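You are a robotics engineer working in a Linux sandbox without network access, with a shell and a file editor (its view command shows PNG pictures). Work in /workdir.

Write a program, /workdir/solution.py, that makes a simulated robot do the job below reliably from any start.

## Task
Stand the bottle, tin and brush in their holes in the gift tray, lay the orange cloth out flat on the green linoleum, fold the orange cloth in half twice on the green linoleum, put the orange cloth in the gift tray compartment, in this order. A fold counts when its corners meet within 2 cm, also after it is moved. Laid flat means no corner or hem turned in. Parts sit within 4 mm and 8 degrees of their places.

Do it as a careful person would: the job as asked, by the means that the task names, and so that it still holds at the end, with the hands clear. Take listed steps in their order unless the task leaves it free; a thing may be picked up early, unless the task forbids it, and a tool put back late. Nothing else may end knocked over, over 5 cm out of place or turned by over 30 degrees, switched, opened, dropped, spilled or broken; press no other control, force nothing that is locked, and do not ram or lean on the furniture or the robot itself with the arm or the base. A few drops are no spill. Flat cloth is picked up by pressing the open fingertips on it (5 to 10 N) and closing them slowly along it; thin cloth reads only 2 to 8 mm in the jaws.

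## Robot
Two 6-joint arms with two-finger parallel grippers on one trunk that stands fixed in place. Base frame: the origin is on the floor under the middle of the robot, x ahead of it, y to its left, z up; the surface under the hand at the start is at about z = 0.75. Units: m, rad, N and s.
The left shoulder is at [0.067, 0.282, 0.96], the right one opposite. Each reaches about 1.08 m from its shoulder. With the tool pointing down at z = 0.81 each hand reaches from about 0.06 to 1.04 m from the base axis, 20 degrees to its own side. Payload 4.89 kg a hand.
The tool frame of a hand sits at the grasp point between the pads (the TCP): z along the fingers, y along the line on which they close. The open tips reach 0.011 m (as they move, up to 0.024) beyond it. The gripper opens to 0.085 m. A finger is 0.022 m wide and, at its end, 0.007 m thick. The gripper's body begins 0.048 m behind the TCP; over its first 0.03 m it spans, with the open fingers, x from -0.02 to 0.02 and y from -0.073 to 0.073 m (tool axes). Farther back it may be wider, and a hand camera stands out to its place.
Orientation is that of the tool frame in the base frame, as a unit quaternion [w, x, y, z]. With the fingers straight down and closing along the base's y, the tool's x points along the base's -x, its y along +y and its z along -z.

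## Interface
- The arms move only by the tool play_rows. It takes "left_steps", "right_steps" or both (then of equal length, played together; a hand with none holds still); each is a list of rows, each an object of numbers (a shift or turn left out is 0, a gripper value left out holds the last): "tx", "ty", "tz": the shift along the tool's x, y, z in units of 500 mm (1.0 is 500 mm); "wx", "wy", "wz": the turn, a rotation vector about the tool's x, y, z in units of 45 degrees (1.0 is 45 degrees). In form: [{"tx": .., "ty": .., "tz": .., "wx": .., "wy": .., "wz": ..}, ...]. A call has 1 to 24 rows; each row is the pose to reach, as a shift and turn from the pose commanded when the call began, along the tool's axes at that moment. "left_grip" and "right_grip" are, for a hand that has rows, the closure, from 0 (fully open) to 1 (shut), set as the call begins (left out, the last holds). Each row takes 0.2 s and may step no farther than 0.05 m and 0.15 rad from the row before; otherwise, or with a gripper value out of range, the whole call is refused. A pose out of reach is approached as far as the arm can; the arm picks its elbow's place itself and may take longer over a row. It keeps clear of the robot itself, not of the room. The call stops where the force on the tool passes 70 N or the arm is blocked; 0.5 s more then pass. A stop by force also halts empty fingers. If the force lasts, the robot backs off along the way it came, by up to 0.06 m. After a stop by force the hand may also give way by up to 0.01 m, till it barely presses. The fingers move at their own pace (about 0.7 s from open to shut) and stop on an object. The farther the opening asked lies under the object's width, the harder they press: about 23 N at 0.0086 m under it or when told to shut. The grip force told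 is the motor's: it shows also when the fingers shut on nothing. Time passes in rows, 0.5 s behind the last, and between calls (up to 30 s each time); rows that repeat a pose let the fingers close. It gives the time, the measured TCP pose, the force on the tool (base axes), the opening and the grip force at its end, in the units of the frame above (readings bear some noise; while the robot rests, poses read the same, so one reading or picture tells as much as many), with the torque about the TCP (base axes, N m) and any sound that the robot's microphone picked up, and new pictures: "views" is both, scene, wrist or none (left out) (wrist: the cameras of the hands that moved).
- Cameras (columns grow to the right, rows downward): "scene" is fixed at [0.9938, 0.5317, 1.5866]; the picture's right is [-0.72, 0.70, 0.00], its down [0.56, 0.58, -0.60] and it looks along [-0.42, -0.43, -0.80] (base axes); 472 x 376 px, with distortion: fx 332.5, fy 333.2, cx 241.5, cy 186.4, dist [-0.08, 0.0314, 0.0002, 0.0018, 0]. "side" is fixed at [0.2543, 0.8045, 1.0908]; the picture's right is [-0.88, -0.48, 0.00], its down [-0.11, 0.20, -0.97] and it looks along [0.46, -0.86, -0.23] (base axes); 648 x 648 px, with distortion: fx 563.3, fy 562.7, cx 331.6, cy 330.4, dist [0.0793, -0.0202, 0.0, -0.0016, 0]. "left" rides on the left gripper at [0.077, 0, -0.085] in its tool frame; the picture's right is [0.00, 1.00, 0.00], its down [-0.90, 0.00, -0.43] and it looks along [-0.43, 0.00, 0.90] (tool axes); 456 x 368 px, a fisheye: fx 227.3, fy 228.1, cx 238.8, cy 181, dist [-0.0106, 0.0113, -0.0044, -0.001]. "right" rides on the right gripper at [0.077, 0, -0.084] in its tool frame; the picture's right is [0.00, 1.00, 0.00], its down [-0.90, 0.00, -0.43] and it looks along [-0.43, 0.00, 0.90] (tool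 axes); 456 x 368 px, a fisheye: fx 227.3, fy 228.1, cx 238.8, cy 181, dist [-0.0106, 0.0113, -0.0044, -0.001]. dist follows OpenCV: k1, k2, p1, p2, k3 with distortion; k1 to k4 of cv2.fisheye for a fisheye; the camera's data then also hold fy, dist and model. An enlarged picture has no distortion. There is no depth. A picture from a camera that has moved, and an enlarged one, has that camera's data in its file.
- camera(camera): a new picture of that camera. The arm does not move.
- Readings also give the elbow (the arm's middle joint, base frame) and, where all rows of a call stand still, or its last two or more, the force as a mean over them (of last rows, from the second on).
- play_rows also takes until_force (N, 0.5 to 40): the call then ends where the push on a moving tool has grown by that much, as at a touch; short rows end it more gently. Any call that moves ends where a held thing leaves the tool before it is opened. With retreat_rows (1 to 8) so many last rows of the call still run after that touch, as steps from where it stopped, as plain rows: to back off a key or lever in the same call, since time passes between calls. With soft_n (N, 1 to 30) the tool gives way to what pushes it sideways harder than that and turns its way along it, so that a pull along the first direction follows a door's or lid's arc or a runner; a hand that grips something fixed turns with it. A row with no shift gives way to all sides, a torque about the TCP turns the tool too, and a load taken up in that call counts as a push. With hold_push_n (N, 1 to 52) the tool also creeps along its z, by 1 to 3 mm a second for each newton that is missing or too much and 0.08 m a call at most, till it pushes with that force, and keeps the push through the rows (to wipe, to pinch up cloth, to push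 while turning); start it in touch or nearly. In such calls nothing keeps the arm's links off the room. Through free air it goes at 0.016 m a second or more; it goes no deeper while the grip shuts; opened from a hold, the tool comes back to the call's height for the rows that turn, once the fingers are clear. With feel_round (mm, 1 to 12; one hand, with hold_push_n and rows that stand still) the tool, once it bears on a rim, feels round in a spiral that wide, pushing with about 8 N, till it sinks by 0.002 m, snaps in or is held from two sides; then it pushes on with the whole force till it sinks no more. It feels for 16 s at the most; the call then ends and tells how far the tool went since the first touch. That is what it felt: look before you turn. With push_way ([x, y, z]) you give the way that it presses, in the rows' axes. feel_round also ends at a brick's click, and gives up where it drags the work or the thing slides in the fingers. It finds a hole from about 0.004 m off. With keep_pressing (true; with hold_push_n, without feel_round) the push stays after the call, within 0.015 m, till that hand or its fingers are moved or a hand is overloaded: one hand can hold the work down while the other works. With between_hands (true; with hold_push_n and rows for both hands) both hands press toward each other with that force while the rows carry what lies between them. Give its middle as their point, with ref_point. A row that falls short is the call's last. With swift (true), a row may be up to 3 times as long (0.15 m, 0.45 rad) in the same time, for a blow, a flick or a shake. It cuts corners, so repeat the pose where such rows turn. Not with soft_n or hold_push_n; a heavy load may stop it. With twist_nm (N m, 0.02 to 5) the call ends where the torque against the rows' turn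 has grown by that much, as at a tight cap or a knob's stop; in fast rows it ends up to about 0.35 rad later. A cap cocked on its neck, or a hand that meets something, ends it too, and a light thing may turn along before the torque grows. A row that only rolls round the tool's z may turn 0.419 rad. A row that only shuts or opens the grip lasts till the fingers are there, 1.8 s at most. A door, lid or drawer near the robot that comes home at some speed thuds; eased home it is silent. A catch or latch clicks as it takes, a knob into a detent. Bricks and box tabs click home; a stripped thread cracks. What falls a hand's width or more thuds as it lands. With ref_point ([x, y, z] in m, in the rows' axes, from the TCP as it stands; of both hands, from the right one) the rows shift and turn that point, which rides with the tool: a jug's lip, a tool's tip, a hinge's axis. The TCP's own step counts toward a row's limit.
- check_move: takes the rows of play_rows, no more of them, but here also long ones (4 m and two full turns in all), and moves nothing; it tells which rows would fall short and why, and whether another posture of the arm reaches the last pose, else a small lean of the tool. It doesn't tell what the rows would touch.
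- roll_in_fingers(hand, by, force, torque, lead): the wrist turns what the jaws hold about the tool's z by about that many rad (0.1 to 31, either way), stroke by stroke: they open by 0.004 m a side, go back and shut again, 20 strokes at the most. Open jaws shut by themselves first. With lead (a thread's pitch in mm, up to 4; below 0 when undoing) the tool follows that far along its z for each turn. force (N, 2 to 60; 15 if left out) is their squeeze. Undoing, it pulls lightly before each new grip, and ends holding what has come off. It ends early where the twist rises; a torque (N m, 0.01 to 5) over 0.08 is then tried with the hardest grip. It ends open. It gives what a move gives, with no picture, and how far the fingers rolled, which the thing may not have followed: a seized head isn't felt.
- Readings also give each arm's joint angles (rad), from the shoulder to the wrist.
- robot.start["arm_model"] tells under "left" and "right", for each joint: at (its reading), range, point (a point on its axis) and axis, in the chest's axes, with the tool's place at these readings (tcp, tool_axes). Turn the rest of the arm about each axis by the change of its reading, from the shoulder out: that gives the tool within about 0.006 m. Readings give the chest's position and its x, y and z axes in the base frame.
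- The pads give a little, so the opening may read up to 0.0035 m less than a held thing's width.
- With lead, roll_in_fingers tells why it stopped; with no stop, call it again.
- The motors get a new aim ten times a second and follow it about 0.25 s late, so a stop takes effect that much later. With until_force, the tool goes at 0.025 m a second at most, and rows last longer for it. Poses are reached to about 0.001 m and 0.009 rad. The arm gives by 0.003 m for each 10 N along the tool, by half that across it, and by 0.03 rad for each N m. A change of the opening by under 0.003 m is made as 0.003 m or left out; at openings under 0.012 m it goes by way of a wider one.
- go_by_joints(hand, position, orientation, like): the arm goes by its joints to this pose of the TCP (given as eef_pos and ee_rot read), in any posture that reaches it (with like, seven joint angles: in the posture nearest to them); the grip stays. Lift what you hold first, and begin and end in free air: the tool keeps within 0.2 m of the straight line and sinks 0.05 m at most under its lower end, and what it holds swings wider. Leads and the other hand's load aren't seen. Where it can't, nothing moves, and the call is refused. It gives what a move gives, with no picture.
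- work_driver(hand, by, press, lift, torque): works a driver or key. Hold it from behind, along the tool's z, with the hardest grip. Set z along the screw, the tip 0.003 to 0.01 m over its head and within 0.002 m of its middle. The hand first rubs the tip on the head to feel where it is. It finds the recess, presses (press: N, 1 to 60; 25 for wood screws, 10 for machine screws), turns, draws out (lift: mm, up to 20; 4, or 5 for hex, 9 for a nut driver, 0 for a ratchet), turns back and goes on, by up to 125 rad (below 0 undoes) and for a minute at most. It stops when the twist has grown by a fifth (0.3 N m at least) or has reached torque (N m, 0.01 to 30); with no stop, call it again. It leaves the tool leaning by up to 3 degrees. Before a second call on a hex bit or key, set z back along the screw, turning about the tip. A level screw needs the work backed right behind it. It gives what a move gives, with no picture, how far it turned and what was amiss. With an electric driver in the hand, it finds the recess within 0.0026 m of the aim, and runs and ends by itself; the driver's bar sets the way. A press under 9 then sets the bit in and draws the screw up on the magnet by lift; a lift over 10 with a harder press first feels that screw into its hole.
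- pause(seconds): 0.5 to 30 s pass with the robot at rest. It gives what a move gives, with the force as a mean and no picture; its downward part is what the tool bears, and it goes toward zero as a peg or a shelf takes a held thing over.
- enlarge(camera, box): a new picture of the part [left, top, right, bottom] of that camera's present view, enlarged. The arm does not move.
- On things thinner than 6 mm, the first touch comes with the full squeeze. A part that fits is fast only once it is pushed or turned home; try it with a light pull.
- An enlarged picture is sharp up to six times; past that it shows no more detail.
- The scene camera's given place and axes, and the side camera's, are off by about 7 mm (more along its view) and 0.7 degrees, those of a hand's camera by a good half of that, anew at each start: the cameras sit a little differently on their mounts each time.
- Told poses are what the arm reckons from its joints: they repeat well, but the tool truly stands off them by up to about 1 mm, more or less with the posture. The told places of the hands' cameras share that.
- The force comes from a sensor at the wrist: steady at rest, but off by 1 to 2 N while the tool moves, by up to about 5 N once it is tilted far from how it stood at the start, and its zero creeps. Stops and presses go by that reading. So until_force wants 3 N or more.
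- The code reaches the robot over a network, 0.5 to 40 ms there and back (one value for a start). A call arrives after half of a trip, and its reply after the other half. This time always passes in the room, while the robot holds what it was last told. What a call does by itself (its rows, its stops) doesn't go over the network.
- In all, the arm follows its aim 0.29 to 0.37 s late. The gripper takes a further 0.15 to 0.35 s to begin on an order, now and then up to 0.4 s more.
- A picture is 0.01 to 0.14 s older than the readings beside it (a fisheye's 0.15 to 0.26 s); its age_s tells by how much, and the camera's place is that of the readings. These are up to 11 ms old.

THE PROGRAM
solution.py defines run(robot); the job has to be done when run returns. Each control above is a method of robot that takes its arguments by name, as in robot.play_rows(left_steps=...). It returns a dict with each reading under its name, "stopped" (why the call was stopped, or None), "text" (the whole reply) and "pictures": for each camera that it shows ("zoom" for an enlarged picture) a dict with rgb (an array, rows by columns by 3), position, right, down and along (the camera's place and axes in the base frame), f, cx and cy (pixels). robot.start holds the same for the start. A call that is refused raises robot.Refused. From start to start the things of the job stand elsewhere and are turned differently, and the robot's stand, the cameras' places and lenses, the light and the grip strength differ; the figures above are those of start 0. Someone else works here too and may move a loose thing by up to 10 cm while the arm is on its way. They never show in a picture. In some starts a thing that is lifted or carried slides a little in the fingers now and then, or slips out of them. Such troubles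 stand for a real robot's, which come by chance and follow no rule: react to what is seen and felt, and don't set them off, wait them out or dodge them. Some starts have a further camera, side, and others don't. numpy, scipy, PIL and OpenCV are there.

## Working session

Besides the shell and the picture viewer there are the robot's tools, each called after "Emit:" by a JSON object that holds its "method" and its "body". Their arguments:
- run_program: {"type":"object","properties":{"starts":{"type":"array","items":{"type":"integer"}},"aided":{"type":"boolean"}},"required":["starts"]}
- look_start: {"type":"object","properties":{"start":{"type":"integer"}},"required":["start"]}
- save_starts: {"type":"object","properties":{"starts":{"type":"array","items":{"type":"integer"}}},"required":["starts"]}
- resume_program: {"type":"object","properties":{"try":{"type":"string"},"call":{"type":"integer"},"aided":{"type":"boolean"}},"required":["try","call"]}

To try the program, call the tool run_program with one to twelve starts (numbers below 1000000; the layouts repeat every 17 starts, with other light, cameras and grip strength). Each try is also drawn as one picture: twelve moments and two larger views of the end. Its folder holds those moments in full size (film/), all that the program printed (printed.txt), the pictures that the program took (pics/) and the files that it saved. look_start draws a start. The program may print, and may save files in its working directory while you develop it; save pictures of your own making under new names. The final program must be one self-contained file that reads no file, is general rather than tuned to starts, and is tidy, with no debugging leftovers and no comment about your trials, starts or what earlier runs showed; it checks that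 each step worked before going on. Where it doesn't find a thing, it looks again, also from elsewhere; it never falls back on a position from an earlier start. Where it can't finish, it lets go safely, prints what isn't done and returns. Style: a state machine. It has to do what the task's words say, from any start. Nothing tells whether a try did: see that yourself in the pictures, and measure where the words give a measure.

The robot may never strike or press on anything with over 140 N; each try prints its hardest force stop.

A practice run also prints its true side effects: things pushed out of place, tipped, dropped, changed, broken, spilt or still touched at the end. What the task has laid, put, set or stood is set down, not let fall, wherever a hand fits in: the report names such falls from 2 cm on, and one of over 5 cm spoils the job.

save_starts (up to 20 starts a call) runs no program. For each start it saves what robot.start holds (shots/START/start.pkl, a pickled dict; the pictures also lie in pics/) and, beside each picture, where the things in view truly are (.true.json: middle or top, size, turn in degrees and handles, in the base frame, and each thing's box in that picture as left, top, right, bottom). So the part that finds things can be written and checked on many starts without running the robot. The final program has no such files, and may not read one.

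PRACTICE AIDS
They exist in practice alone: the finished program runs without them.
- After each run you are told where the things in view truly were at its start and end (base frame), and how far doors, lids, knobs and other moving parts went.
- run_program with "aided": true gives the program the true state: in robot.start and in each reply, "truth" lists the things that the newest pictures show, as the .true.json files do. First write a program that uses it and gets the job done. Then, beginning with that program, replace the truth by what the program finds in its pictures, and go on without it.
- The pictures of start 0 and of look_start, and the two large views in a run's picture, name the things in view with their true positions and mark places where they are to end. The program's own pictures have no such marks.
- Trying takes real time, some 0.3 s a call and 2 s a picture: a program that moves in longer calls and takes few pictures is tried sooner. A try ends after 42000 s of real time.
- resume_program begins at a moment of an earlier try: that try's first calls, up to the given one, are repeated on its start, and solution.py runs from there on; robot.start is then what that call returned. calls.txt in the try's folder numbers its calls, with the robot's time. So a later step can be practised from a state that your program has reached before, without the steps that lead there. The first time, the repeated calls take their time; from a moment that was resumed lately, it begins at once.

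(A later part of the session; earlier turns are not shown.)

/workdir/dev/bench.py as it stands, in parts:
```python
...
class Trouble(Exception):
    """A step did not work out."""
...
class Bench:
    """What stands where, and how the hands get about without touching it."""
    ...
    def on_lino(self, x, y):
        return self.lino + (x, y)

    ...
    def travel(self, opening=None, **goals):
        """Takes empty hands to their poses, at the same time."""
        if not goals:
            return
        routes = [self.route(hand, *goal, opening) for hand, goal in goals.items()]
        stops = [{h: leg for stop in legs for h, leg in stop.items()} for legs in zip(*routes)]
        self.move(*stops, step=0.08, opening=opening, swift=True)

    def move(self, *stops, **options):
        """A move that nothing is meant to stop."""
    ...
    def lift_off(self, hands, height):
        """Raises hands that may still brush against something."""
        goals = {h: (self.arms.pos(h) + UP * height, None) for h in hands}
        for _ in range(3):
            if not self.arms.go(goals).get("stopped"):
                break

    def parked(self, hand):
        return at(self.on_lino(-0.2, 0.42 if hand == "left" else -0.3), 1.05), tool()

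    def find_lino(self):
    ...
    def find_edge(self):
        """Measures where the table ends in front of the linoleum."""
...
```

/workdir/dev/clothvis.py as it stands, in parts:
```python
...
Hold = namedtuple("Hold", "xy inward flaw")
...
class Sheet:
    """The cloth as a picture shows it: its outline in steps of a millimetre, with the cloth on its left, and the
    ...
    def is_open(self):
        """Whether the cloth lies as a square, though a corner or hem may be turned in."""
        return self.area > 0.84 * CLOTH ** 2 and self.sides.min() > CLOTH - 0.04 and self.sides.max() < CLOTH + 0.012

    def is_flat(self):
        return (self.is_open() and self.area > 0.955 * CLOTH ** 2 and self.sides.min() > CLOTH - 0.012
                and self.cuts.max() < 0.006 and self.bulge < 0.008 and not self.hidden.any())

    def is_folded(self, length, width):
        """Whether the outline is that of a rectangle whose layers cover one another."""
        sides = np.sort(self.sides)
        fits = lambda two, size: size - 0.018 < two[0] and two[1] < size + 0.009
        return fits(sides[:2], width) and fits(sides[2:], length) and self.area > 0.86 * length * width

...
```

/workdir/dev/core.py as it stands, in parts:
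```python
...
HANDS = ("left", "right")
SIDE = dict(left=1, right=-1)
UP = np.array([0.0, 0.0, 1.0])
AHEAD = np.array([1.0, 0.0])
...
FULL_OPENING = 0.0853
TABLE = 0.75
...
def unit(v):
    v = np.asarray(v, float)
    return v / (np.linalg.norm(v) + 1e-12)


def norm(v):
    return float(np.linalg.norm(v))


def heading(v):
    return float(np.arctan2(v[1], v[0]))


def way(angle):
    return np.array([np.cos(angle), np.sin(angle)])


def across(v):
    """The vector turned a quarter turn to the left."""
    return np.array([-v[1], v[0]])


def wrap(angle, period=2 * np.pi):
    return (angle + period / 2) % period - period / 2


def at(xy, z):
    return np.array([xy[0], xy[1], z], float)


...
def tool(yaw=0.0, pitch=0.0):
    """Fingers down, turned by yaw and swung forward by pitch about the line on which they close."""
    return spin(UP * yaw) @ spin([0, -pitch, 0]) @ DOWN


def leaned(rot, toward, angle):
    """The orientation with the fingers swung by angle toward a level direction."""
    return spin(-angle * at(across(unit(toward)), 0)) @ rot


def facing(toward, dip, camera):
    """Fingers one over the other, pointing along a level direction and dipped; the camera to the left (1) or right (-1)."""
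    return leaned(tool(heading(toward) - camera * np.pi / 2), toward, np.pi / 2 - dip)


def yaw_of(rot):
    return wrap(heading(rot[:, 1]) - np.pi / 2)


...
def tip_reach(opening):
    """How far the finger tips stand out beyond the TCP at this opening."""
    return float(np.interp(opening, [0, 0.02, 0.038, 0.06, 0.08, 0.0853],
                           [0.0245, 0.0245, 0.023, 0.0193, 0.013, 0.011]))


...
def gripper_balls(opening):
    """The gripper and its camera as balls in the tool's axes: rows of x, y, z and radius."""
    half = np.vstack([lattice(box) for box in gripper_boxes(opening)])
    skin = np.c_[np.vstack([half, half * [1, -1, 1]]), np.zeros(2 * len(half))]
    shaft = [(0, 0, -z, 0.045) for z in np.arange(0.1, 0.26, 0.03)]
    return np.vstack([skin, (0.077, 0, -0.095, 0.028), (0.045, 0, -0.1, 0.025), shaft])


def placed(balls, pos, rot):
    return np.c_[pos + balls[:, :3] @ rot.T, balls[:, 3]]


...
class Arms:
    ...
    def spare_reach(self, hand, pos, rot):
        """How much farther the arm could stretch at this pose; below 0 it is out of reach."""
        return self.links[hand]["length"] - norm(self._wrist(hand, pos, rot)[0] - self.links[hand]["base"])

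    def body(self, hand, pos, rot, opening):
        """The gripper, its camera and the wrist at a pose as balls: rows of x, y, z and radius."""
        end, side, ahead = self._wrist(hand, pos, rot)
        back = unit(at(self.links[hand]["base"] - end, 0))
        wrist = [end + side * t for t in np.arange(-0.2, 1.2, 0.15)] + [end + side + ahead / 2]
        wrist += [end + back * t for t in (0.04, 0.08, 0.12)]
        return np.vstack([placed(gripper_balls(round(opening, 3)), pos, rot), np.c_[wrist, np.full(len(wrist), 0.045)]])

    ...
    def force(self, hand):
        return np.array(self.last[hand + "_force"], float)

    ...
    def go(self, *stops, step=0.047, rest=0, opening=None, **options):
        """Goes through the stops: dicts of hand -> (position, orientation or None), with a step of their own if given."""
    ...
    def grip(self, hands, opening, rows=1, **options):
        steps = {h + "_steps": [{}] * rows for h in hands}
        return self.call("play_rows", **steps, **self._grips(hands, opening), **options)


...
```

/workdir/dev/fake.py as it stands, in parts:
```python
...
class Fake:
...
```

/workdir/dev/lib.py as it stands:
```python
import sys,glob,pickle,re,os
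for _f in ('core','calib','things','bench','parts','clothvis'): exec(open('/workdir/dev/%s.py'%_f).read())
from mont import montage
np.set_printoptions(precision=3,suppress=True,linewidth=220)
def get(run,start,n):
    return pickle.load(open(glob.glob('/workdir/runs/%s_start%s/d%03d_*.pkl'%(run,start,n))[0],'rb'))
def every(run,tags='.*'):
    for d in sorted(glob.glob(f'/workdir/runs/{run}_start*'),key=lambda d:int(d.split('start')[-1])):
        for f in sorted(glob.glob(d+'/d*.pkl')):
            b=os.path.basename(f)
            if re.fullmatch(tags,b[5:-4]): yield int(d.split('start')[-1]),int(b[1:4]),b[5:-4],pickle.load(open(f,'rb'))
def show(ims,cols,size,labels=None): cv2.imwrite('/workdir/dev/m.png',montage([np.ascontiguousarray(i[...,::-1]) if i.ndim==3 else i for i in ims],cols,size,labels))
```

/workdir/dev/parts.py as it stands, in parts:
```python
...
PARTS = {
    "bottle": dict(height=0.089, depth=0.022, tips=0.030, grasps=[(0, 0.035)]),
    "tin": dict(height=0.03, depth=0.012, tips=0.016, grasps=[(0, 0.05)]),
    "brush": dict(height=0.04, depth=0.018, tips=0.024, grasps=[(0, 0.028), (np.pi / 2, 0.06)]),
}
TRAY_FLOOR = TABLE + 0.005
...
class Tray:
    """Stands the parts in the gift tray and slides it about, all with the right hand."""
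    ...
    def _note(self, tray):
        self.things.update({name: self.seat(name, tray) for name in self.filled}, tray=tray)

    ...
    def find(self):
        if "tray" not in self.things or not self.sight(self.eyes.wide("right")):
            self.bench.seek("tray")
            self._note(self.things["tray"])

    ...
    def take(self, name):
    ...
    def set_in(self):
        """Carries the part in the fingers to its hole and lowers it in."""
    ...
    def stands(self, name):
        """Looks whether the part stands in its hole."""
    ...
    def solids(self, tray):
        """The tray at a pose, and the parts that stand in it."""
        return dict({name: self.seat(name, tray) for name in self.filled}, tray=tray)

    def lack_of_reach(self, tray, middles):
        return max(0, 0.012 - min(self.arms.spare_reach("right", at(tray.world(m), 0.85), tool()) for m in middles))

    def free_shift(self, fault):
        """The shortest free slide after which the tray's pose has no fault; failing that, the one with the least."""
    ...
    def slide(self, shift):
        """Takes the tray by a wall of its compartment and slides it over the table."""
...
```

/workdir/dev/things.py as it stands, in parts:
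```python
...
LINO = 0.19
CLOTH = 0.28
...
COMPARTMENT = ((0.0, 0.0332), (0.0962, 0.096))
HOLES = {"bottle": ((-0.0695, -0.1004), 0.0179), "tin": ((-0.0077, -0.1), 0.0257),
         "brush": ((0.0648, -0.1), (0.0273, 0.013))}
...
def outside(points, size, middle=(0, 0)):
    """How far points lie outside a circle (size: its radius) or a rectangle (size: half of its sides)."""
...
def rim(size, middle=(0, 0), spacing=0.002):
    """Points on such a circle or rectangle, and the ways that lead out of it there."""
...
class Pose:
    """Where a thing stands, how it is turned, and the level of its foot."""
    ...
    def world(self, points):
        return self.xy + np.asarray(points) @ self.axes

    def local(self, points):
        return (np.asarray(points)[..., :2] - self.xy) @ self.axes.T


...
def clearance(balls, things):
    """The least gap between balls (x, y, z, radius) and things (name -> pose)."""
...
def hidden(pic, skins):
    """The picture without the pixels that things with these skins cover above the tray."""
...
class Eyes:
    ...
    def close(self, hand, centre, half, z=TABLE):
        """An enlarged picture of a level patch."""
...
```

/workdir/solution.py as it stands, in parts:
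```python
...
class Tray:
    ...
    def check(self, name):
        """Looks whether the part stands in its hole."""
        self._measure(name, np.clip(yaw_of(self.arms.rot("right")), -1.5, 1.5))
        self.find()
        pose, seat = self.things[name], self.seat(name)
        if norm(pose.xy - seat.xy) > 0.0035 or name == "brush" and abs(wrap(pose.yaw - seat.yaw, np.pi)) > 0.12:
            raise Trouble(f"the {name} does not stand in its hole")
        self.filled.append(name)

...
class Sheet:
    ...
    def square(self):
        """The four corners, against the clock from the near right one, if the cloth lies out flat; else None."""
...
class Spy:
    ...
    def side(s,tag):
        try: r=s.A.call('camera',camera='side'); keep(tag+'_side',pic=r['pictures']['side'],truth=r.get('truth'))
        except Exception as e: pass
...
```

```bash
cd /workdir/dev; sed -i 's/self.area > 0.955 \* CLOTH \*\* 2 and self.sides.min() > CLOTH - 0.012/self.area > 0.94 * CLOTH ** 2 and self.sides.min() > CLOTH - 0.014/; s/self.cuts.max() < 0.006 and self.bulge < 0.008/self.cuts.max() < 0.007 and self.bulge < 0.009/' clothvis.py
cat > cloth.py <<'E'


# ---------------------------------------------------------------- handling the cloth

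CLOTH_PLACE = (-0.033, 0.038)
TIPS = tip_reach(0)


def by_tips(tips, rot):
    """The tool's pose with its shut finger tips at this point."""
    return tips - rot[:, 2] * TIPS, rot


class Cloth:
    """Finds the cloth, slides it, takes hold of it and lets it go."""

    def __init__(self, bench):
        self.bench, self.arms, self.eyes = bench, bench.arms, bench.eyes
        self.seen_at = None
        self.holding = []

    @property
    def place(self):
        return self.bench.on_lino(*CLOTH_PLACE)

    def idle(self, *busy):
        return {h: self.bench.parked(h) for h in HANDS if h not in busy and h not in self.holding}

    def view(self, hand, xy, half, z=TABLE + 0.002):
        """Looks down on a patch with one hand, with the other out of the way."""
        pos, home = at(xy, TABLE + 1.55 * half), unit(self.arms.links[hand]["base"][:2] - xy)
        while self.arms.spare_reach(hand, pos, tool()) < 0.012:
            pos[:2] += 0.01 * home
        while self.bench.room(hand, pos, tool(), FULL_OPENING, self.bench.things) < 0.015 and pos[2] < 1.15:
            pos[2] += 0.02
        self.bench.travel(FULL_OPENING, **{hand: (pos, tool())}, **self.idle(hand))
        sheet = Sheet(self.eyes.close(hand, xy, half, z), xy, half, self.bench.lino, z)
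        self.seen_at = sheet.middle
        return sheet

    def look(self):
        """Finds the cloth, wherever it lies, and gives a view of the whole of it."""
        places = [self.bench.on_lino(x, y) for x, y in ((0, 0.28), (0, 0), (0.05, -0.25), (0.15, 0.2))]
        for xy in [self.seen_at] * (self.seen_at is not None) + places:
            for half in (0.19, 0.19, 0.24):
                try:
                    sheet = self.view("left" if xy[1] > self.bench.lino[1] - 0.12 else "right", xy, half)
                except NotSeen:
                    break
                if not sheet.hidden.any() or half > 0.2:
                    return sheet
                xy = sheet.middle
        raise Trouble("the cloth is not to be seen")

    def press(self, hands, force):
        """Lets hands that hover just over the cloth sink until they bear on it."""
        free = {h: self.arms.force(h)[2] for h in hands}
        for _ in range(4):
            self.arms.grip(hands, None, 3, hold_push_n=force)
            if all(self.arms.force(h)[2] - free[h] > 0.55 * force for h in hands):
                break

    def glide(self, start, end, turn=0.0, opening=0.06):
        """Presses on the cloth at start and slides it as a whole, turning it."""
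        arms, z = self.arms, TABLE + tip_reach(opening)
        hand = max(HANDS, key=lambda h: min(arms.spare_reach(h, at(xy, z + 0.05), tool()) for xy in (start, end)))
        self.bench.travel(opening, **{hand: (at(start, z + 0.075), tool(-turn / 2))}, **self.idle(hand))
        self.bench.move({hand: (at(start, z + 0.025), None)}, {hand: (at(start, z + 0.007), None), "step": 0.009})
        self.press([hand], 6)
        arms.go({hand: (at(end, arms.pos(hand)[2]), tool(turn / 2))}, step=0.014, rest=1, hold_push_n=6)
        self.seen_at = self.seen_at + arms.pos(hand)[:2] - start
        self.bench.lift_off([hand], 0.07)

    def _stance(self, hand, xy, inward, opening, liked):
        """The pose with both finger tips on the table round xy, closing along inward."""
        options = []
        for yaw in wrap(heading(inward) + np.array([-0.5, 0.5]) * np.pi):
            for pitch in (0, 0.1, -0.1, 0.2, -0.2, 0.35, -0.35):
                rot = tool(yaw, pitch)
                pos = at(xy, TABLE + 0.001 + 0.011 * abs(pitch)) - rot[:, 2] * tip_reach(opening)
                room = min(self.bench.room(hand, pos, rot, opening, self.bench.things),
                           2 * self.arms.spare_reach(hand, pos + UP * 0.04, rot), 0.008)
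                options.append((room - 0.01 * abs(pitch) - 0.0002 * abs(yaw - liked) - (abs(yaw) > 2.3), len(options), pos, rot))
        if max(options)[0] < -0.002:
            raise Trouble("there is no room to pinch the cloth")
        return max(options)[2:]

    def nip(self, holds, depth, margin, liked=0.0):
        """At each hand's hold one finger presses the cloth down at this depth, while the other, from a margin
        outside, sweeps the edge up against it."""
        arms, hands, opening = self.arms, list(holds), depth + margin
        poses = {h: self._stance(h, hold.xy + hold.inward * (depth - opening / 2), hold.inward, opening, liked)
                 for h, hold in holds.items()}
        raised = lambda by, **step: dict({h: (pos + UP * by, rot) for h, (pos, rot) in poses.items()}, **step)
        self.bench.travel(opening, **raised(0.07), **self.idle(*hands))
        self.bench.move(raised(0.02), raised(0.004, step=0.008))
        arms.grip(hands, None, 2, hold_push_n=7)
        for rest in np.linspace(opening, 0, int(opening / 0.02) + 2)[1:]:
            stop = {h: (arms.pos(h) + at(holds[h].inward, 0) * (opening - rest) / 2, None) for h in hands}
            arms.go(stop, rest=1, opening=rest, hold_push_n=7)
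            opening = rest
        self.holding = self.holding + hands
        self.bench.lift_off(hands, 0.008)

    def empty_hands(self):
        return [h for h in self.holding if self.arms.opening(h) < 0.0006]

    def check_hold(self):
        if self.empty_hands():
            raise Trouble("the cloth is not in the fingers")

    def carry(self, *stops, step=0.035, **options):
        """Takes the finger tips through the stops."""
        self.bench.move(*[{h: by_tips(*leg) for h, leg in stop.items()} for stop in stops], step=step, **options)
        self.check_hold()

    def release(self, ways_out, rise=0.004):
        """Opens the fingers a little and draws them out sideways, so that what they held falls that way."""
        hands = list(ways_out)
        self.arms.grip(hands, 0.015)
        self.holding = []
        self.arms.go({h: (self.arms.pos(h) + at(out, rise), None) for h, out in ways_out.items()}, step=0.013)
        self.bench.lift_off(hands, 0.08)

    def let_go(self):
        """Lays down on the linoleum whatever of the cloth a hand still holds."""
        arms, held = self.arms, [h for h in self.holding if h not in self.empty_hands()]
        for hand in self.empty_hands():
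            arms.go({hand: (at(arms.pos(hand), max(arms.pos(hand)[2], TABLE + 0.14)), None)}, opening=0.03)
        self.holding = held
        if not held:
            return
        tips = np.mean([arms.tips(h) for h in held], 0)
        if tips[2] > TABLE + 0.04 or tips[0] < self.bench.lino[0] - LINO:
            self.bench.travel(**self.idle())
            trail = -AHEAD if len(held) > 1 else unit((-0.3, SIDE[held[0]]))
            length = min(tips[2] - TABLE, 0.3)
            path = [at(self.place - trail * 0.2 * length, max(tips[2], TABLE + 0.07)), at(self.place + trail * 0.45 * length, TABLE + 0.025)]
            rots = {h: leaned(tool(np.clip(yaw_of(arms.rot(h)), -1.5, 1.5)), (0, -SIDE[h]), 0.4) for h in held}
            spots = {h: at(arms.tips(h) - tips, 0) for h in held}
            arms.go({h: (arms.pos(h) + UP * (path[0][2] - tips[2]), None) for h in held},
                    *[{h: by_tips(point + spots[h], rots[h]) for h in held} for point in path], step=0.035)
            self.seen_at = self.place
        self.holding = []
        arms.grip(held, 0.04)
        self.bench.lift_off(held, 0.1)
E
cat > lay.py <<'E'


# ---------------------------------------------------------------- laying the cloth out

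class Spreader:
    """Opens the cloth by hanging it from two places on its edge, and smooths it once it lies as a square."""
    HEAP = 0

    def __init__(self, cloth):
        self.cloth, self.bench, self.arms = cloth, cloth.bench, cloth.arms
        self.spent = []
        self.smoothed = False
        self.areas = []

    def lies_flat(self, sheet):
        return sheet.is_flat() and self._on_lino(sheet)

    def _on_lino(self, sheet):
        return outside(sheet.quad, (LINO, LINO), self.bench.lino).max() < -0.002

    def improve(self, sheet):
        """Makes one move that brings the cloth nearer to lying flat on the linoleum."""
        cloth, off = self.cloth, self.cloth.place - sheet.middle
        if sheet.is_flat() or sheet.is_open() and norm(off) > 0.05:
            cloth.glide(sheet.middle, cloth.place, wrap(-heading(sheet.quad[1] - sheet.quad[0]), np.pi / 2))
        elif norm(off - (0, 0.02)) > 0.09:
            ahead = (sheet.line - sheet.middle) @ unit(off)
            lead = ahead[np.abs((sheet.line - sheet.middle) @ across(unit(off))) < 0.01].max(initial=0)
            start = sheet.middle + unit(off) * max(0, lead - 0.03) * (1 - self.HEAP)
            cloth.glide(start, start + off - (0, 0.03), opening=0.03)
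            self.spent = []
        elif not sheet.is_open():
            self._open(sheet)
        elif not self.smoothed and sheet.area > 0.9 * CLOTH ** 2:
            self.smoothed = True
            self._smooth(sheet.quad)
        else:
            self._lay_by_hem(*[sheet.quad[k] + unit(sheet.quad[3 - k] - sheet.quad[k]) * 1.4 * max(0, sheet.cuts[k] - 0.008)
                               for k in (2, 1)])

    def _open(self, sheet):
        """Takes a crumpled cloth by the two likeliest ends of a hem."""
        self.areas.append(sheet.area)
        fresh = lambda hold: all(norm(hold.xy - xy) > 0.035 for xy in self.spent)
        hems = [hem for hem in sheet.hems() if any(map(fresh, hem))]
        pair = hems[0] if hems else self._rough_pair(sheet)
        stalled = len(self.areas) > 3 and max(self.areas[-3:]) < max(self.areas[:-3]) + 0.03 * CLOTH ** 2
        if stalled or not pair:
            self.areas = []
            return self._draw_out(min(sheet.holds(), key=lambda hold: hold.flaw + 3 * (not fresh(hold))))
        left, right = pair
        skew = wrap(heading(left.xy - right.xy) - np.pi / 2)
        if abs(skew) > 0.9:
            beyond = (left.xy + right.xy) / 2 - sheet.middle
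            self.areas.pop()
            self.spent = []
            self.cloth.glide(sheet.middle, self.cloth.place, -skew if beyond @ way(skew) > 0 else wrap(np.pi - skew))
        elif hems:
            self._lay_by_hem(left.xy, right.xy, (left, right))
        else:
            self._lay_roughly(left, right)

    def _rough_pair(self, sheet):
        """Two holds across the far side of a heap, with room for both hands."""
        holds, pairs = sheet.holds(), []
        doubt = lambda hold: 0.5 * hold.flaw - 20 * hold.xy[0] + 1.5 * sum(norm(hold.xy - xy) < 0.03 for xy in self.spent)
        for left in holds:
            for right in holds:
                span = left.xy - right.xy
                skew = abs(wrap(heading(span) - np.pi / 2))
                if 0.15 < norm(span) < CLOTH + 0.015 and skew < 0.9:
                    pairs.append((doubt(left) + doubt(right) + 3 * skew, len(pairs), left, right))
        return min(pairs)[2:] if pairs else None

    def _nip(self, holds, depth, margin, liked=0.0):
        """Nips the cloth, deeper where that came to nothing before."""
        misses = max(sum(norm(hold.xy - xy) < 0.03 for xy in self.spent) for hold in holds.values())
        self.cloth.nip(holds, depth + 0.006 * min(misses, 2), margin, liked)
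        self.spent += [holds[h].xy for h in self.cloth.empty_hands() if h in holds]
        self.cloth.check_hold()

    def _draw_out(self, hold):
        """Hangs the cloth from one place and lays it down at full length."""
        hand = max(HANDS, key=lambda h: self.arms.spare_reach(h, at(hold.xy, TABLE + 0.05), tool()) + 0.05 * SIDE[h])
        self._nip({hand: hold}, 0.036, 0.014)
        tips, top = self.arms.tips(hand), at(self.cloth.place - (0.02, 0.05 * SIDE[hand]), TABLE + 0.38)
        self.cloth.carry({hand: (tips + (top - tips) * (0.2, 0.2, 0.5), self.arms.rot(hand))},
                         {hand: (top, leaned(tool(), (0.6, -SIDE[hand]), 0.6))}, step=0.045, rest=2)
        self.cloth.let_go()
        self.spent = [self.arms.tips(hand)[:2]]

    def _lay_roughly(self, left, right):
        """Takes two holds one after the other, the first hand leaning out of the second one's way."""
        self._nip(dict(left=left), 0.036, 0.014)
        self.cloth.carry(dict(left=(self.arms.tips("left") + UP * 0.006, leaned(self.arms.rot("left"), right.xy - left.xy, 0.7))))
        self._nip(dict(right=right), 0.036, 0.016)
        self._drape({h: leaned(tool(), (0, -SIDE[h]), 0.5) for h in HANDS}, None, 0.12)

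    def _lay_by_hem(self, left, right, corners=None):
        """Takes the hem between two corners by its ends, square to it."""
        holds = {}
        for hand, xy, other, corner in zip(HANDS, (left, right), (right, left), corners or (None, None)):
            along = max(corner.hems, key=lambda u: u @ (other - xy)) if corner else unit(other - xy)
            inward = across(along) * np.sign(across(along) @ (corner.inward if corner else self.cloth.seen_at - xy))
            holds[hand] = Hold(xy + along * 0.013, inward, 0)
        self._nip(holds, 0.025, 0.009, -np.pi / 2)
        turn = wrap(np.pi / 2 - heading(left - right))
        rots = {h: tool(np.pi / 2 * np.sign(yaw_of(self.arms.rot(h)) + turn)) for h in HANDS}
        self._drape(rots, None, 0.05)

    def _drape(self, rots, span, slack):
        """Hangs the cloth from both hands, draws its top taut and lays it down toward the robot."""
        arms, cloth, length = self.arms, self.cloth, CLOTH - 0.025
        rots = {h: leaned(rot, AHEAD, 0.75) for h, rot in rots.items()}
        abreast = lambda x, z, span, y=cloth.place[1]: {h: (np.array([x, y + SIDE[h] * span / 2, z]), rots[h]) for h in HANDS}
        far, near, top = cloth.place[0] + CLOTH / 2 + 0.035, cloth.place[0] - CLOTH / 2 + 0.025, TABLE + length + 0.025
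        span = norm((arms.tips("left") - arms.tips("right"))[:2]) - 0.01
        while min(arms.spare_reach(h, *by_tips(*leg)) for width in (span, CLOTH) for h, leg in abreast(far, top, width).items()) < 0.006:
            far -= 0.005
        hang = abreast(far, top, span)
        cloth.carry({h: (arms.tips(h) + (hang[h][0] - arms.tips(h)) * (0.1, 0.1, 0.3), arms.rot(h)) for h in HANDS}, hang, rest=2)
        arms.go(dict(left=(arms.pos("left") + (0, slack, 0), None)), step=0.0035, until_force=3)
        cloth.check_hold()
        span, far = norm(arms.tips("left") - arms.tips("right")) - 0.005, far - 0.01
        cloth.carry(*[abreast(far + (near - far) * t - 0.025 * np.sin(np.pi * t), TABLE + length + (0.015 - length) * t, span)
                      for t in np.linspace(0, 1, 14)], step=0.045)
        self.spent = [arms.tips(h)[:2] + (-0.02, 0.015 * SIDE[h]) for h in HANDS]
        cloth.release(dict.fromkeys(HANDS, -0.037 * AHEAD))
        cloth.seen_at, self.smoothed = cloth.place, False

    def _smooth(self, quad):
        """Strokes the corners outward, two opposite ones at a time, and stretches the cloth between them."""
        for ends in ((3, 1), (2, 0)):
            def tips(depth, z, **step):
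                for hand, k in zip(HANDS, ends):
                    inward = unit(quad.mean(0) - quad[k])
                    step[hand] = (at(quad[k] + inward * depth, z + TIPS), tool(wrap(heading(inward) - np.pi / 2, np.pi)))
                return step

            self.bench.travel(0, **tips(0.055, TABLE + 0.06))
            self.bench.move(tips(0.055, TABLE + 0.02), tips(0.055, TABLE + 0.004, step=0.008), tips(0.014, TABLE + 0.004, step=0.011), rest=1)
            self.cloth.press(HANDS, 5)
            self.arms.go(tips(0.005, self.arms.tips("left")[2]), step=0.003, rest=1, hold_push_n=5)
            self.bench.lift_off(HANDS, 0.06)
E
cat > fold.py <<'E'


# ---------------------------------------------------------------- folding the cloth and putting it away

OVERHANG, DIP, SPLAY = 0.024, 0.35, 1.2
HALF_DIAGONAL = CLOTH / np.sqrt(8)


def landing(hand):
    """How a hand stands at the end of a fold: turned over, and pointing in from the side."""
    return facing(way(np.pi + SIDE[hand] * SPLAY), 0.65, SIDE[hand])


class Folder:
    """Takes the cloth by its faces where it is slid over the table's edge, which leaves no pleats in it."""
    LEAD = 0

    def __init__(self, cloth):
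        self.cloth, self.bench, self.arms = cloth, cloth.bench, cloth.arms

    def crowding(self, things):
        """How far things stand in the way of laying out and folding."""
        place, end = self.cloth.place, self.bench.edge - OVERHANG + CLOTH
        points, _ = rim((CLOTH / 2, CLOTH / 2), place, 0.02)
        lying = np.c_[points, np.full(len(points), TABLE), np.full(len(points), 0.04)]
        hands = [placed(gripper_balls(0.015), *by_tips(np.array([x, place[1] - y, TABLE + 0.02]), landing("right")))
                 for x, y in ((end - 0.015, CLOTH / 2 - 0.022), (end, CLOTH / 2 + 0.012))]
        return max(0, -clearance(lying, things), 0.012 - clearance(np.vstack(hands), things))

    def _to_edge(self, sheet, side):
        """Slides the cloth until the side from this corner to the one before it overhangs the table's edge evenly.

        Gives the view of it there, and its length from each hand's corner to the far end.
        """
        edge, quad = self.bench.edge, np.roll(sheet.quad, -side, 0)
        for _ in range(6):
            if quad[:, 0].min() > edge + 0.004:
                lengths = dict(right=norm(quad[0] - quad[1]), left=norm(quad[3] - quad[2]))
            for hand, near, far in (("right", 0, 1), ("left", 3, 2)):
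                quad[near] = quad[far] + unit(quad[near] - quad[far]) * lengths[hand]
            if np.abs(edge - quad[[0, 3], 0] - OVERHANG).max() < 0.004 and abs(quad[:, 1].mean() - self.cloth.place[1]) < 0.015:
                return sheet, lengths
            turn = wrap(np.pi / 2 - heading(quad[3] - quad[0]))
            goal = np.array([edge + np.mean(list(lengths.values())) / 2 - OVERHANG + 0.04 * (abs(turn) > 0.3), self.cloth.place[1]])
            self.cloth.glide(quad.mean(0), goal, turn)
            area, sheet = sheet.area, self.cloth.view("left", goal, 0.18)
            if abs(sheet.area / area - 1) > 0.15:
                raise Trouble("the cloth has not slid as a whole")
            quad = sheet.quad.copy()
        raise Trouble("the cloth does not come to lie at the table's edge")

    def _under(self, rots, tips, opening, **step):
        """The poses with the tip of each hand's lower finger at its point."""
        for hand, rot in rots.items():
            step[hand] = (tips[hand] - rot[:, 2] * tip_reach(opening) + rot[:, 1] * np.sign(rot[2, 1]) * opening / 2, rot)
        return step

    def _scoop_ends(self, places):
        """Comes in from both sides under the overhanging hem and takes its ends by their faces."""
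        rots = {h: facing(way(-SIDE[h] * SPLAY), DIP, -SIDE[h]) for h in HANDS}

        def under(back, out, z, opening, **step):
            x = self.bench.edge - 0.011 * np.sin(SPLAY) - out
            tips = {h: np.array([x, places[h], TABLE + z]) - at(unit(rots[h][:2, 2]), 0) * back for h in HANDS}
            return self._under(rots, tips, opening, **step)

        self.bench.travel(0.058, **under(0.05, 0.003, 0.06, 0.058))
        self.bench.move(under(0.05, 0.003, -0.028, 0.058), under(0, 0.003, -0.028, 0.058, step=0.02))
        self.cloth.holding = list(HANDS)
        self.arms.go(under(0, 0.004, 0, 0, step=0.005), rest=1, opening=0)
        self.cloth.check_hold()

    def fold(self, sheet, side):
        """Lays the corners of one side, from this corner to the one before it, on those of the opposite side."""
        arms, edge = self.arms, self.bench.edge
        sheet, lengths = self._to_edge(sheet, side)
        far = dict(left=sheet.quad[2], right=sheet.quad[1])
        brink = sheet.line[np.abs(sheet.line[:, 0] - edge - 0.014) < 0.008, 1]
        hems = {h: np.median(brink[SIDE[h] * (brink - sheet.middle[1]) > 0]) for h in HANDS}
        self._scoop_ends({h: hems[h] - SIDE[h] * 0.022 for h in HANDS})
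        start, end, turns = {}, {}, {}
        for h in HANDS:
            axis = unit(far[h] - (edge + 0.014, hems[h]))
            start[h] = arms.tips(h)[:2] - (0, SIDE[h] * 0.001)
            end[h] = start[h] + axis * (2 * (far[h] - start[h]) @ axis - lengths[h])
            halfway = leaned(tool(SIDE[h] * np.pi / 2), (0, -SIDE[h]), 1.1)
            turns[h] = Slerp([0, 0.5, 1], Rotation.from_matrix([arms.rot(h), halfway, landing(h)]))
        half = np.mean([norm(end[h] - start[h]) for h in HANDS]) / 2
        arc = ((0, 0, 0), (0.1, 0.25, 0.1), (0.25, 0.58, 0.25), (0.5, 0.82, 0.5), (0.75, 0.62, 0.75), (0.9, 0.3, 0.9), (1, 0, 1))
        if self.LEAD:
            arc = ((0, 0, 0), (0.045, 0.03, 0.38), (0.1, 0.25, 0.55), (0.25, 0.58, 0.68), (0.5, 0.82, 0.75), (0.75, 0.62, 0.88), (0.9, 0.3, 0.97), (1, 0, 1))
        self.cloth.carry(*[{h: (at(start[h] + (end[h] - start[h]) * t, TABLE + 0.016 + 0.004 * t + rise * half), turns[h](turned).as_matrix())
                            for h in HANDS} for t, rise, turned in arc], step=0.025)
        self.cloth.release({h: -0.036 * unit(arms.rot(h)[:2, 2]) for h in HANDS})
        self.cloth.seen_at = (far["left"] + far["right"]) / 2 - AHEAD * CLOTH / 4

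    def corner_to_edge(self, sheet, corner):
        """Slides the folded cloth until this corner points over the table's edge; gives the cloth's pose there."""
        y = max(0.05, self.bench.lino[1] + 0.05)
        middle, aim = sheet.quad.mean(0), heading(sheet.quad[corner] - sheet.quad.mean(0))
        for _ in range(4):
            turn = wrap(np.pi - aim)
            if abs(turn) < 0.12:
                goal = np.array([self.bench.edge + HALF_DIAGONAL - 0.045, y])
                self.cloth.glide(middle, goal, turn, 0.05)
                return Pose(goal, np.pi / 4)
            goal = np.array([self.bench.edge + HALF_DIAGONAL + 0.012, y])
            self.cloth.glide(middle, goal, turn * 1.03, 0.05)
            sheet = self.cloth.view("left", goal, 0.14)
            if not sheet.is_folded(CLOTH / 2, CLOTH / 2):
                raise Trouble("the folded cloth has not slid as a whole")
            middle = sheet.quad.mean(0)
            aim = np.pi + np.mean([wrap(heading(xy - middle), np.pi / 2) for xy in sheet.quad])
        raise Trouble("the folded cloth does not turn")

    def scoop_corner(self, y):
        """Takes the overhanging corner by its faces with the right hand, lifting it on the lower finger."""
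        rots = dict(right=facing(AHEAD, DIP, 1))
        under = lambda out, z, opening, **step: self._under(
            rots, dict(right=np.array([self.bench.edge - out, y, TABLE + z])), opening, **step)
        self.bench.travel(FULL_OPENING, **under(0.056, 0.06, FULL_OPENING), **self.cloth.idle("right"))
        self.bench.move(under(0.066, -0.05, FULL_OPENING), under(0.008, -0.05, FULL_OPENING, step=0.02),
                        under(0.009, -0.012, FULL_OPENING, step=0.02))
        self.cloth.holding = ["right"]
        for opening, out, z in ((0.05, 0.007, -0.008), (0.02, 0.007, -0.004), (0, 0.004, 0)):
            self.arms.go(under(out, z, opening), rest=2, opening=opening)
        self.cloth.check_hold()

    def ways_in(self, things, depth=0.037):
        """The ways of laying the cloth, held at this depth by a corner, along a diagonal of the compartment:
        (room, way from that corner inward, orientation, path of the finger tips), the roomiest first."""
        tray, length, ways = things["tray"], 2 * HALF_DIAGONAL - depth, []
        around = {name: pose for name, pose in things.items() if name not in ("tray", "stack")}
        for inward in way(tray.yaw + np.pi / 4 + np.arange(4) * np.pi / 2).T:
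            rot, end = facing(inward, 0.88, 1), tray.world(COMPARTMENT[0]) + inward * (0.008 - HALF_DIAGONAL + depth)
            path = [at(end + inward * ahead, TRAY_FLOOR + z) for ahead, z in (
                (length + 0.02, length + 0.04), (length - 0.02, length - 0.005), (length * 0.4, length * 0.5), (0, 0.016))]
            room = min(self.bench.room("right", *by_tips(point, rot), 0.015, around) for point in path)
            if inward[0] > -0.4:
                ways.append((room + 0.005 * inward[0], inward, rot, path))
        return sorted(ways, key=lambda option: -option[0])

    def lay_in(self):
        """Hangs the folded cloth from its corner and lays it down in the compartment."""
        arms = self.arms
        _, inward, rot, path = self.ways_in(self.bench.things)[0]
        start, level = arms.tips("right"), facing(AHEAD, 0.88, 1)
        legs = ((start + UP * 0.02, arms.rot("right")), (start + (0.05, 0, 0.11), level),
                (at(start + (0.12, 0, 0), path[0][2]), level), (path[0], rot))
        self.cloth.carry(*[dict(right=leg) for leg in legs], step=0.03, rest=3)
        self.cloth.carry(*[dict(right=(point, rot)) for point in path[1:]], step=0.025)
        self.cloth.release(dict(right=-0.039 * inward), 0.016)
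        self.cloth.seen_at = self.bench.things["tray"].world(COMPARTMENT[0])
E
cat > job.py <<'E'


# ---------------------------------------------------------------- the job

class State(Enum):
    """The steps of the job: what each has to bring about, and how often it may be entered."""
    SURVEY = ("finding the things", 3)
    STAND_PARTS = ("standing the parts in their holes", 16)
    MAKE_ROOM = ("clearing the linoleum", 4)
    LAY_FLAT = ("laying the cloth out flat", 32)
    FOLD_ONCE = ("the first fold", 5)
    FOLD_TWICE = ("the second fold", 6)
    STOW = ("putting the cloth in the compartment", 5)
    TIDY_UP = ("putting the tray back and checking it", 4)
    DONE = ("done", 0)


class Job:
    """Each state's method does a step, checks it and gives the next state; after trouble the hands let go and the
    state is entered again."""

    def __init__(self, robot):
        self.robot, self.bench = robot, Bench(robot)
        self.tray, self.cloth = Tray(self.bench), Cloth(self.bench)
        self.spreader, self.folder = Spreader(self.cloth), Folder(self.cloth)
        self.sheet = self.open_corner = None

    def run(self):
        state, visits = State.SURVEY, Counter()
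        while state is not State.DONE and visits[state] < state.value[1]:
            visits[state] += 1
            try:
                state = getattr(self, state.name.lower())()
            except (Trouble, self.robot.Refused) as trouble:
                print(f"Trouble with {state.value[0]}: {trouble}.")
                self.let_go()
        self.withdraw()
        if state is not State.DONE:
            steps = list(State)
            print("Not done: " + ", ".join(step.value[0] for step in steps[steps.index(state):-1]) + ".")

    def let_go(self):
        self.sheet = None
        for action in (self.tray.let_go, self.cloth.let_go, self.raise_hands):
            try:
                action()
            except (Trouble, self.robot.Refused) as trouble:
                print(f"Trouble with letting go: {trouble}.")

    def raise_hands(self):
        arms = self.bench.arms
        for hand in HANDS:
            if arms.pos(hand)[2] < TABLE + 0.12 and not self.tray.grasp:
                arms.grip([hand], min(arms.opening(hand) + 0.016, FULL_OPENING))
                if arms.pos(hand)[2] < TABLE + 0.03 and arms.rot(hand)[2, 2] > -0.5:
                    arms.go({hand: (arms.pos(hand) - at(unit(arms.rot(hand)[:2, 2]), 0) * 0.05, None)})
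                self.bench.lift_off([hand], TABLE + 0.14 - arms.pos(hand)[2])

    def withdraw(self):
        try:
            if self.bench.lino is not None:
                self.bench.travel(**{h: self.bench.parked(h) for h in HANDS})
        except (Trouble, self.robot.Refused) as trouble:
            print(f"Trouble with withdrawing: {trouble}.")

    def view_cloth(self):
        """The newest view of the cloth, if nothing has touched it since; else a new one."""
        sheet, self.sheet = self.sheet, None
        return sheet or self.cloth.look()

    def survey(self):
        self.bench.find_lino()
        self.bench.survey()
        self.bench.find_edge()
        return State.STAND_PARTS

    def stand_parts(self):
        tray = self.tray
        name = next((name for name in PARTS if name not in tray.filled), None)
        if name is None:
            return State.MAKE_ROOM
        tray.find()
        short = lambda pose: tray.lack_of_reach(pose, [middle for middle, _ in HOLES.values()])
        if short(self.bench.things["tray"]) > 0.008 and tray.free_shift(short).any():
            tray.slide(tray.free_shift(short))
        tray.take(name)
        tray.set_in()
        if not tray.stands(name):
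            raise Trouble(f"the {name} does not stand in its hole")
        return State.STAND_PARTS

    def make_room(self):
        tray = self.tray
        tray.find()
        fault = lambda pose: self.folder.crowding(tray.solids(pose)) + tray.lack_of_reach(pose, [COMPARTMENT[0]])
        shift = tray.free_shift(fault)
        if fault(self.bench.things["tray"]) < 0.005 or norm(shift) < 0.015:
            return State.LAY_FLAT
        tray.slide(shift)
        return State.MAKE_ROOM

    def lay_flat(self):
        sheet = self.view_cloth()
        if self.spreader.lies_flat(sheet):
            self.sheet = sheet
            return State.FOLD_ONCE
        self.spreader.improve(sheet)
        return State.LAY_FLAT

    def fold_once(self):
        sheet = self.view_cloth()
        if not sheet.is_flat():
            return State.LAY_FLAT
        self.folder.fold(sheet, 0)
        self.sheet = self.cloth.look()
        return State.FOLD_TWICE

    def fold_twice(self):
        sheet = self.view_cloth()
        if not sheet.is_folded(CLOTH, CLOTH / 2):
            self.sheet = sheet
            return State.LAY_FLAT
        self.folder.fold(sheet, 3 if sheet.sides[0] < sheet.sides[1] else 0)
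        self.sheet = self.cloth.look()
        self.open_corner = 2
        return State.STOW

    def stow(self):
        sheet, things = self.view_cloth(), self.bench.things
        if not sheet.is_folded(CLOTH / 2, CLOTH / 2):
            self.sheet = sheet
            return State.LAY_FLAT
        things["stack"] = self.folder.corner_to_edge(sheet, self.open_corner)
        try:
            self.bring_back(lambda pose: max(0, 0.008 - self.folder.ways_in(dict(things, **self.tray.solids(pose)))[0][0]))
        finally:
            stack = things.pop("stack")
        self.folder.scoop_corner(stack.xy[1])
        self.folder.lay_in()
        return State.TIDY_UP

    def bring_back(self, fault):
        """Slides the tray back to where it stood, or as near to that as its pose there has no fault."""
        tray = self.tray
        for _ in range(2):
            home = self.bench.things["tray"].xy - tray.shifted
            shift = tray.free_shift(lambda pose: 0.3 * norm(pose.xy - home) + fault(pose))
            if norm(shift) > 0.025:
                tray.slide(shift)

    def tidy_up(self):
        tray = self.bench.things["tray"]
        sheet = self.cloth.view("right", tray.world(COMPARTMENT[0]), 0.15, TRAY_FLOOR + 0.008)
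        self.tray.find()
        inside = outside(self.bench.things["tray"].local(sheet.line), COMPARTMENT[1], COMPARTMENT[0]).max() < 0
        print("inside", inside, sheet.sides, sheet.is_folded(CLOTH / 2, CLOTH / 2))
        self.bring_back(lambda pose: 0)
        return State.DONE


def run(robot):
    Job(robot).run()
E
cat > mk.sh <<'E'
#!/bin/bash
cd /workdir/dev; cat core.py calib.py things.py bench.py parts.py clothvis.py cloth.py lay.py fold.py job.py "$@" > ../solution.py; python3 -m py_compile ../solution.py; python3 -m pyflakes ../solution.py 2>/dev/null | head
E
sed -i "s/'clothvis')/'clothvis','cloth','lay','fold','job')/" lib.py
cat > t15.py <<'E'
from lib import *
from fake import Fake
N={'tray':'oak gift tray','scrap':'scrap tray','chair':'doll chair'}
for k in range(17):
    r=Fake(k); J=Job(r); B=J.bench; T=r.T; B.lino=np.array(T['green linoleum']['top'][:2]); B.edge=B.lino[0]-0.209
    for n,m in N.items():
        if m in T: B.things[n]=Pose(T[m]['centre'][:2],np.radians(T[m]['yaw']))
    tr=B.things['tray']; comp=np.array(T['gift tray compartment']['top'][:2])
    if norm(tr.world(COMPARTMENT[0])-comp)>0.01: B.things['tray']=tr=Pose(tr.xy,tr.yaw+np.pi)
    t=J.tray; t.filled=list(PARTS); t._note(tr); t0=time.time()
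    short=lambda pose: t.lack_of_reach(pose,[m for m,_ in HOLES.values()])
    fault=lambda pose: J.folder.crowding(t.solids(pose))+t.lack_of_reach(pose,[COMPARTMENT[0]])
    s=t.free_shift(fault); new=Pose(tr.xy+s,tr.yaw)
    w=J.folder.ways_in(B.things)
    print(k,B.lino,(tr.xy-B.lino).round(2),round(np.degrees(tr.yaw)),'short %.3f'%short(tr),'fault %.3f'%fault(tr),s.round(2),'-> %.3f'%J.folder.crowding(t.solids(new)),'%.3f'%t.lack_of_reach(new,[COMPARTMENT[0]]),'ways',[(round(x[0],3),round(np.degrees(heading(x[1])))) for x in w],'%.1fs'%(time.time()-t0),list(B.things)[:3])
E
export PYTHONPATH=$PYTHONPATH:/workdir/dev:/workdir; python3 t15.py
```

```text
0 [0.74 0.12] [ 0.07 -0.2 ] -56 short 0.000 fault 0.070 [-0.1  -0.16] -> 0.000 0.000 ways [(np.float64(0.001), -11), (np.float64(-0.025), 79), (np.float64(-0.18), -101)] 0.9s ['tray', 'scrap', 'chair']
1 [0.74 0.02] [ 0.03 -0.18] -3 short 0.000 fault 0.070 [-0.1  -0.12] -> 0.001 0.000 ways [(np.float64(0.023), -48), (np.float64(-0.001), 42)] 0.9s ['tray', 'scrap', 'chair']
2 [0.79 0.07] [ 0.04 -0.3 ] -84 short 0.000 fault 0.023 [-0.01 -0.05] -> 0.000 0.000 ways [(np.float64(0.002), 51), (np.float64(-0.0), -39)] 0.7s ['tray', 'chair', 'bottle']
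3 [0.74 0.12] [ 0.09 -0.28] 76 short 0.030 fault 0.027 [-0.03 -0.08] -> 0.000 0.000 ways [(np.float64(0.024), 31), (np.float64(0.023), -59)] 0.7s ['tray', 'chair', 'bottle']
4 [0.74 0.02] [ 0.14 -0.22] -82 short 0.000 fault 0.029 [-0.  -0.1] -> 0.014 0.000 ways [(np.float64(0.002), 53), (np.float64(-0.0), -37)] 1.0s ['tray', 'scrap', 'chair']
5 [0.74 0.12] [ 0.05 -0.19] 11 short 0.000 fault 0.070 [-0.1  -0.12] -> 0.000 0.000 ways [(np.float64(0.024), -34), (np.float64(-0.001), 56)] 0.9s ['tray', 'chair', 'bottle']
6 [0.74 0.12] [ 0.14 -0.24] -87 short 0.000 fault 0.040 [-0.03 -0.08] -> 0.014 0.000 ways [(np.float64(-0.001), -42), (np.float64(-0.009), 48)] 0.9s ['tray', 'scrap', 'chair']
7 [0.74 0.12] [ 0.11 -0.21] -27 short 0.000 fault 0.070 [ 0.06 -0.16] -> 0.000 0.000 ways [(np.float64(0.0), 18), (np.float64(-0.002), 108), (np.float64(-0.01), -72)] 1.1s ['tray', 'chair', 'bottle']
8 [0.74 0.02] [ 0.15 -0.17] -15 short 0.000 fault 0.070 [ 0.05 -0.15] -> 0.000 0.000 ways [(np.float64(0.022), -60), (np.float64(0.0), 30)] 1.1s ['tray', 'chair', 'bottle']
9 [0.74 0.02] [ 0.14 -0.22] -110 short 0.000 fault 0.057 [-0.08 -0.13] -> 0.000 0.000 ways [(np.float64(0.004), 25), (np.float64(-0.002), -65)] 1.0s ['tray', 'chair', 'bottle']
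10 [0.74 0.02] [ 0.19 -0.29] 85 short 0.090 fault 0.027 [-0.02 -0.07] -> 0.000 0.000 ways [(np.float64(0.023), -50), (np.float64(0.014), 40)] 0.6s ['tray', 'chair', 'bottle']
11 [0.74 0.02] [ 0.08 -0.23] 11 short 0.000 fault 0.051 [-0.13 -0.08] -> 0.000 0.000 ways [(np.float64(0.024), -34), (np.float64(-0.001), 56)] 0.9s ['tray', 'chair', 'bottle']
12 [0.79 0.07] [ 0.08 -0.21] -101 short 0.000 fault 0.056 [-0.02 -0.14] -> 0.000 0.000 ways [(np.float64(0.003), 34), (np.float64(-0.001), -56)] 1.3s ['tray', 'chair', 'bottle']
13 [0.74 0.07] [ 0.05 -0.31] -91 short 0.000 fault 0.018 [-0.01 -0.01] -> 0.014 0.000 ways [(np.float64(0.003), 44), (np.float64(-0.001), -46)] 0.8s ['tray', 'scrap', 'chair']
14 [ 0.74 -0.08] [ 0.05 -0.26] -106 short 0.000 fault 0.028 [-0.09 -0.05] -> 0.009 0.000 ways [(np.float64(0.003), 29), (np.float64(-0.002), -61)] 1.0s ['tray', 'scrap', 'chair']
15 [0.79 0.02] [ 0.1  -0.18] -60 short 0.000 fault 0.066 [ 0.03 -0.16] -> 0.000 0.000 ways [(np.float64(0.001), -15), (np.float64(0.0), 75), (np.float64(-0.246), -105)] 1.4s ['tray', 'chair', 'bottle']
16 [ 0.74 -0.08] [ 0.14 -0.22] -119 short 0.000 fault 0.061 [-0.1  -0.12] -> 0.000 0.000 ways [(np.float64(0.004), 106), (np.float64(0.004), 16), (np.float64(-0.003), -74)] 1.2s ['tray', 'chair', 'bottle']
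```

```bash
cd /workdir/dev; export PYTHONPATH=$PYTHONPATH:/workdir/dev:/workdir; python3 - <<'E'
s=open('t15.py').read()
s=s.replace("    tr=B.things['tray'];","    B.things.setdefault('scrap',Pose(B.lino+(0.17,-0.49),np.radians(YW)))\n    tr=B.things['tray'];")
s=s.replace("for k in range(17):","YW=Fake(0).T['scrap tray']['yaw']; print([(k,Fake(k).T['scrap tray']['yaw'],np.subtract(Fake(k).T['scrap tray']['centre'][:2],Fake(k).T['green linoleum']['top'][:2]).round(2).tolist()) for k in (0,1,4,6,13,14)])\nfor k in range(17):")
s=s.replace("'ways',[(round(x[0],3),round(np.degrees(heading(x[1])))) for x in w],'%.1fs'%(time.time()-t0),list(B.things)[:3])","'ways',['%d r%.3f %s'%(np.degrees(heading(x[1])),min(B.arms.spare_reach('right',*by_tips(p,x[2])) for p in x[3]),min((round(min(clearance(B.arms.body('right',*by_tips(p,x[2]),0.015),{n:B.things[n]}) for p in x[3]),3),n) for n in B.things if n!='tray')) for x in w[:2]])")
open('t15.py','w').write(s)
E
python3 t15.py
```

```text
[(0, -90.0, [0.17, -0.49]), (1, -90.0, [0.17, -0.49]), (4, -90.0, [0.17, -0.49]), (6, -90.0, [0.17, -0.49]), (13, -90.0, [0.17, -0.49]), (14, -90.0, [0.17, -0.49])]
0 [0.74 0.12] [ 0.07 -0.2 ] -56 short 0.000 fault 0.070 [-0.1  -0.16] -> 0.000 0.000 ways ["-11 r0.074 (-0.004, 'bottle')", "79 r0.072 (-0.026, 'chair')"]
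1 [0.74 0.02] [ 0.03 -0.18] -3 short 0.000 fault 0.070 [-0.1  -0.12] -> 0.001 0.000 ways ["-48 r0.147 (0.098, 'tin')", "42 r0.168 (-0.004, 'bottle')"]
2 [0.79 0.07] [ 0.04 -0.3 ] -84 short 0.000 fault 0.023 [-0.02 -0.03] -> 0.014 0.000 ways ["50 r0.106 (-0.001, 'brush')", "-39 r0.097 (-0.004, 'bottle')"]
3 [0.74 0.12] [ 0.09 -0.28] 76 short 0.030 fault 0.027 [ 0.13 -0.02] -> 0.015 0.000 ways ["30 r0.148 (0.058, 'chair')", "-59 r0.122 (0.084, 'bottle')"]
4 [0.74 0.02] [ 0.14 -0.22] -82 short 0.000 fault 0.029 [-0.  -0.1] -> 0.014 0.000 ways ["53 r0.055 (-0.001, 'brush')", "-37 r0.046 (-0.004, 'bottle')"]
5 [0.74 0.12] [ 0.05 -0.19] 11 short 0.000 fault 0.070 [-0.1  -0.12] -> 0.000 0.000 ways ["-34 r0.100 (0.098, 'tin')", "56 r0.115 (-0.004, 'bottle')"]
6 [0.74 0.12] [ 0.14 -0.24] -87 short 0.000 fault 0.040 [-0.03 -0.08] -> 0.014 0.000 ways ["-41 r0.014 (-0.004, 'bottle')", "48 r0.028 (-0.012, 'chair')"]
7 [0.74 0.12] [ 0.11 -0.21] -27 short 0.000 fault 0.070 [-0.15 -0.13] -> 0.000 0.000 ways ["18 r0.055 (-0.004, 'bottle')", "108 r0.023 (-0.001, 'brush')"]
8 [0.74 0.02] [ 0.15 -0.17] -15 short 0.000 fault 0.070 [ 0.06 -0.1 ] -> 0.009 0.010 ways ["-59 r0.023 (0.098, 'tin')", "30 r0.048 (-0.004, 'bottle')"]
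9 [0.74 0.02] [ 0.14 -0.22] -110 short 0.000 fault 0.057 [-0.13 -0.08] -> 0.020 0.000 ways ["25 r0.064 (-0.001, 'brush')", "-65 r0.040 (-0.004, 'bottle')"]
10 [0.74 0.02] [ 0.19 -0.29] 85 short 0.090 fault 0.027 [ 0.06 -0.01] -> 0.002 0.001 ways ["-50 r0.073 (0.084, 'bottle')", "39 r0.086 (0.01, 'chair')"]
11 [0.74 0.02] [ 0.08 -0.23] 11 short 0.000 fault 0.051 [-0.13 -0.08] -> 0.000 0.000 ways ["-34 r0.131 (0.098, 'tin')", "56 r0.140 (-0.004, 'bottle')"]
12 [0.79 0.07] [ 0.08 -0.21] -101 short 0.000 fault 0.056 [-0.11 -0.1 ] -> 0.014 0.000 ways ["34 r0.049 (-0.001, 'brush')", "-56 r0.028 (-0.004, 'bottle')"]
13 [0.74 0.07] [ 0.05 -0.31] -91 short 0.000 fault 0.018 [-0.01 -0.01] -> 0.014 0.000 ways ["44 r0.147 (-0.001, 'brush')", "-46 r0.134 (-0.004, 'bottle')"]
14 [ 0.74 -0.08] [ 0.05 -0.26] -106 short 0.000 fault 0.028 [-0.09 -0.05] -> 0.009 0.000 ways ["29 r0.171 (-0.001, 'brush')", "-61 r0.153 (-0.004, 'bottle')"]
15 [0.79 0.02] [ 0.1  -0.18] -60 short 0.000 fault 0.066 [-0.13 -0.15] -> 0.005 0.000 ways ["-14 r0.032 (-0.004, 'bottle')", "75 r0.028 (-0.001, 'brush')"]
16 [ 0.74 -0.08] [ 0.14 -0.22] -119 short 0.000 fault 0.061 [-0.16 -0.06] -> 0.018 0.000 ways ["106 r0.003 (0.009, 'chair')", "15 r0.085 (-0.001, 'brush')"]
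```

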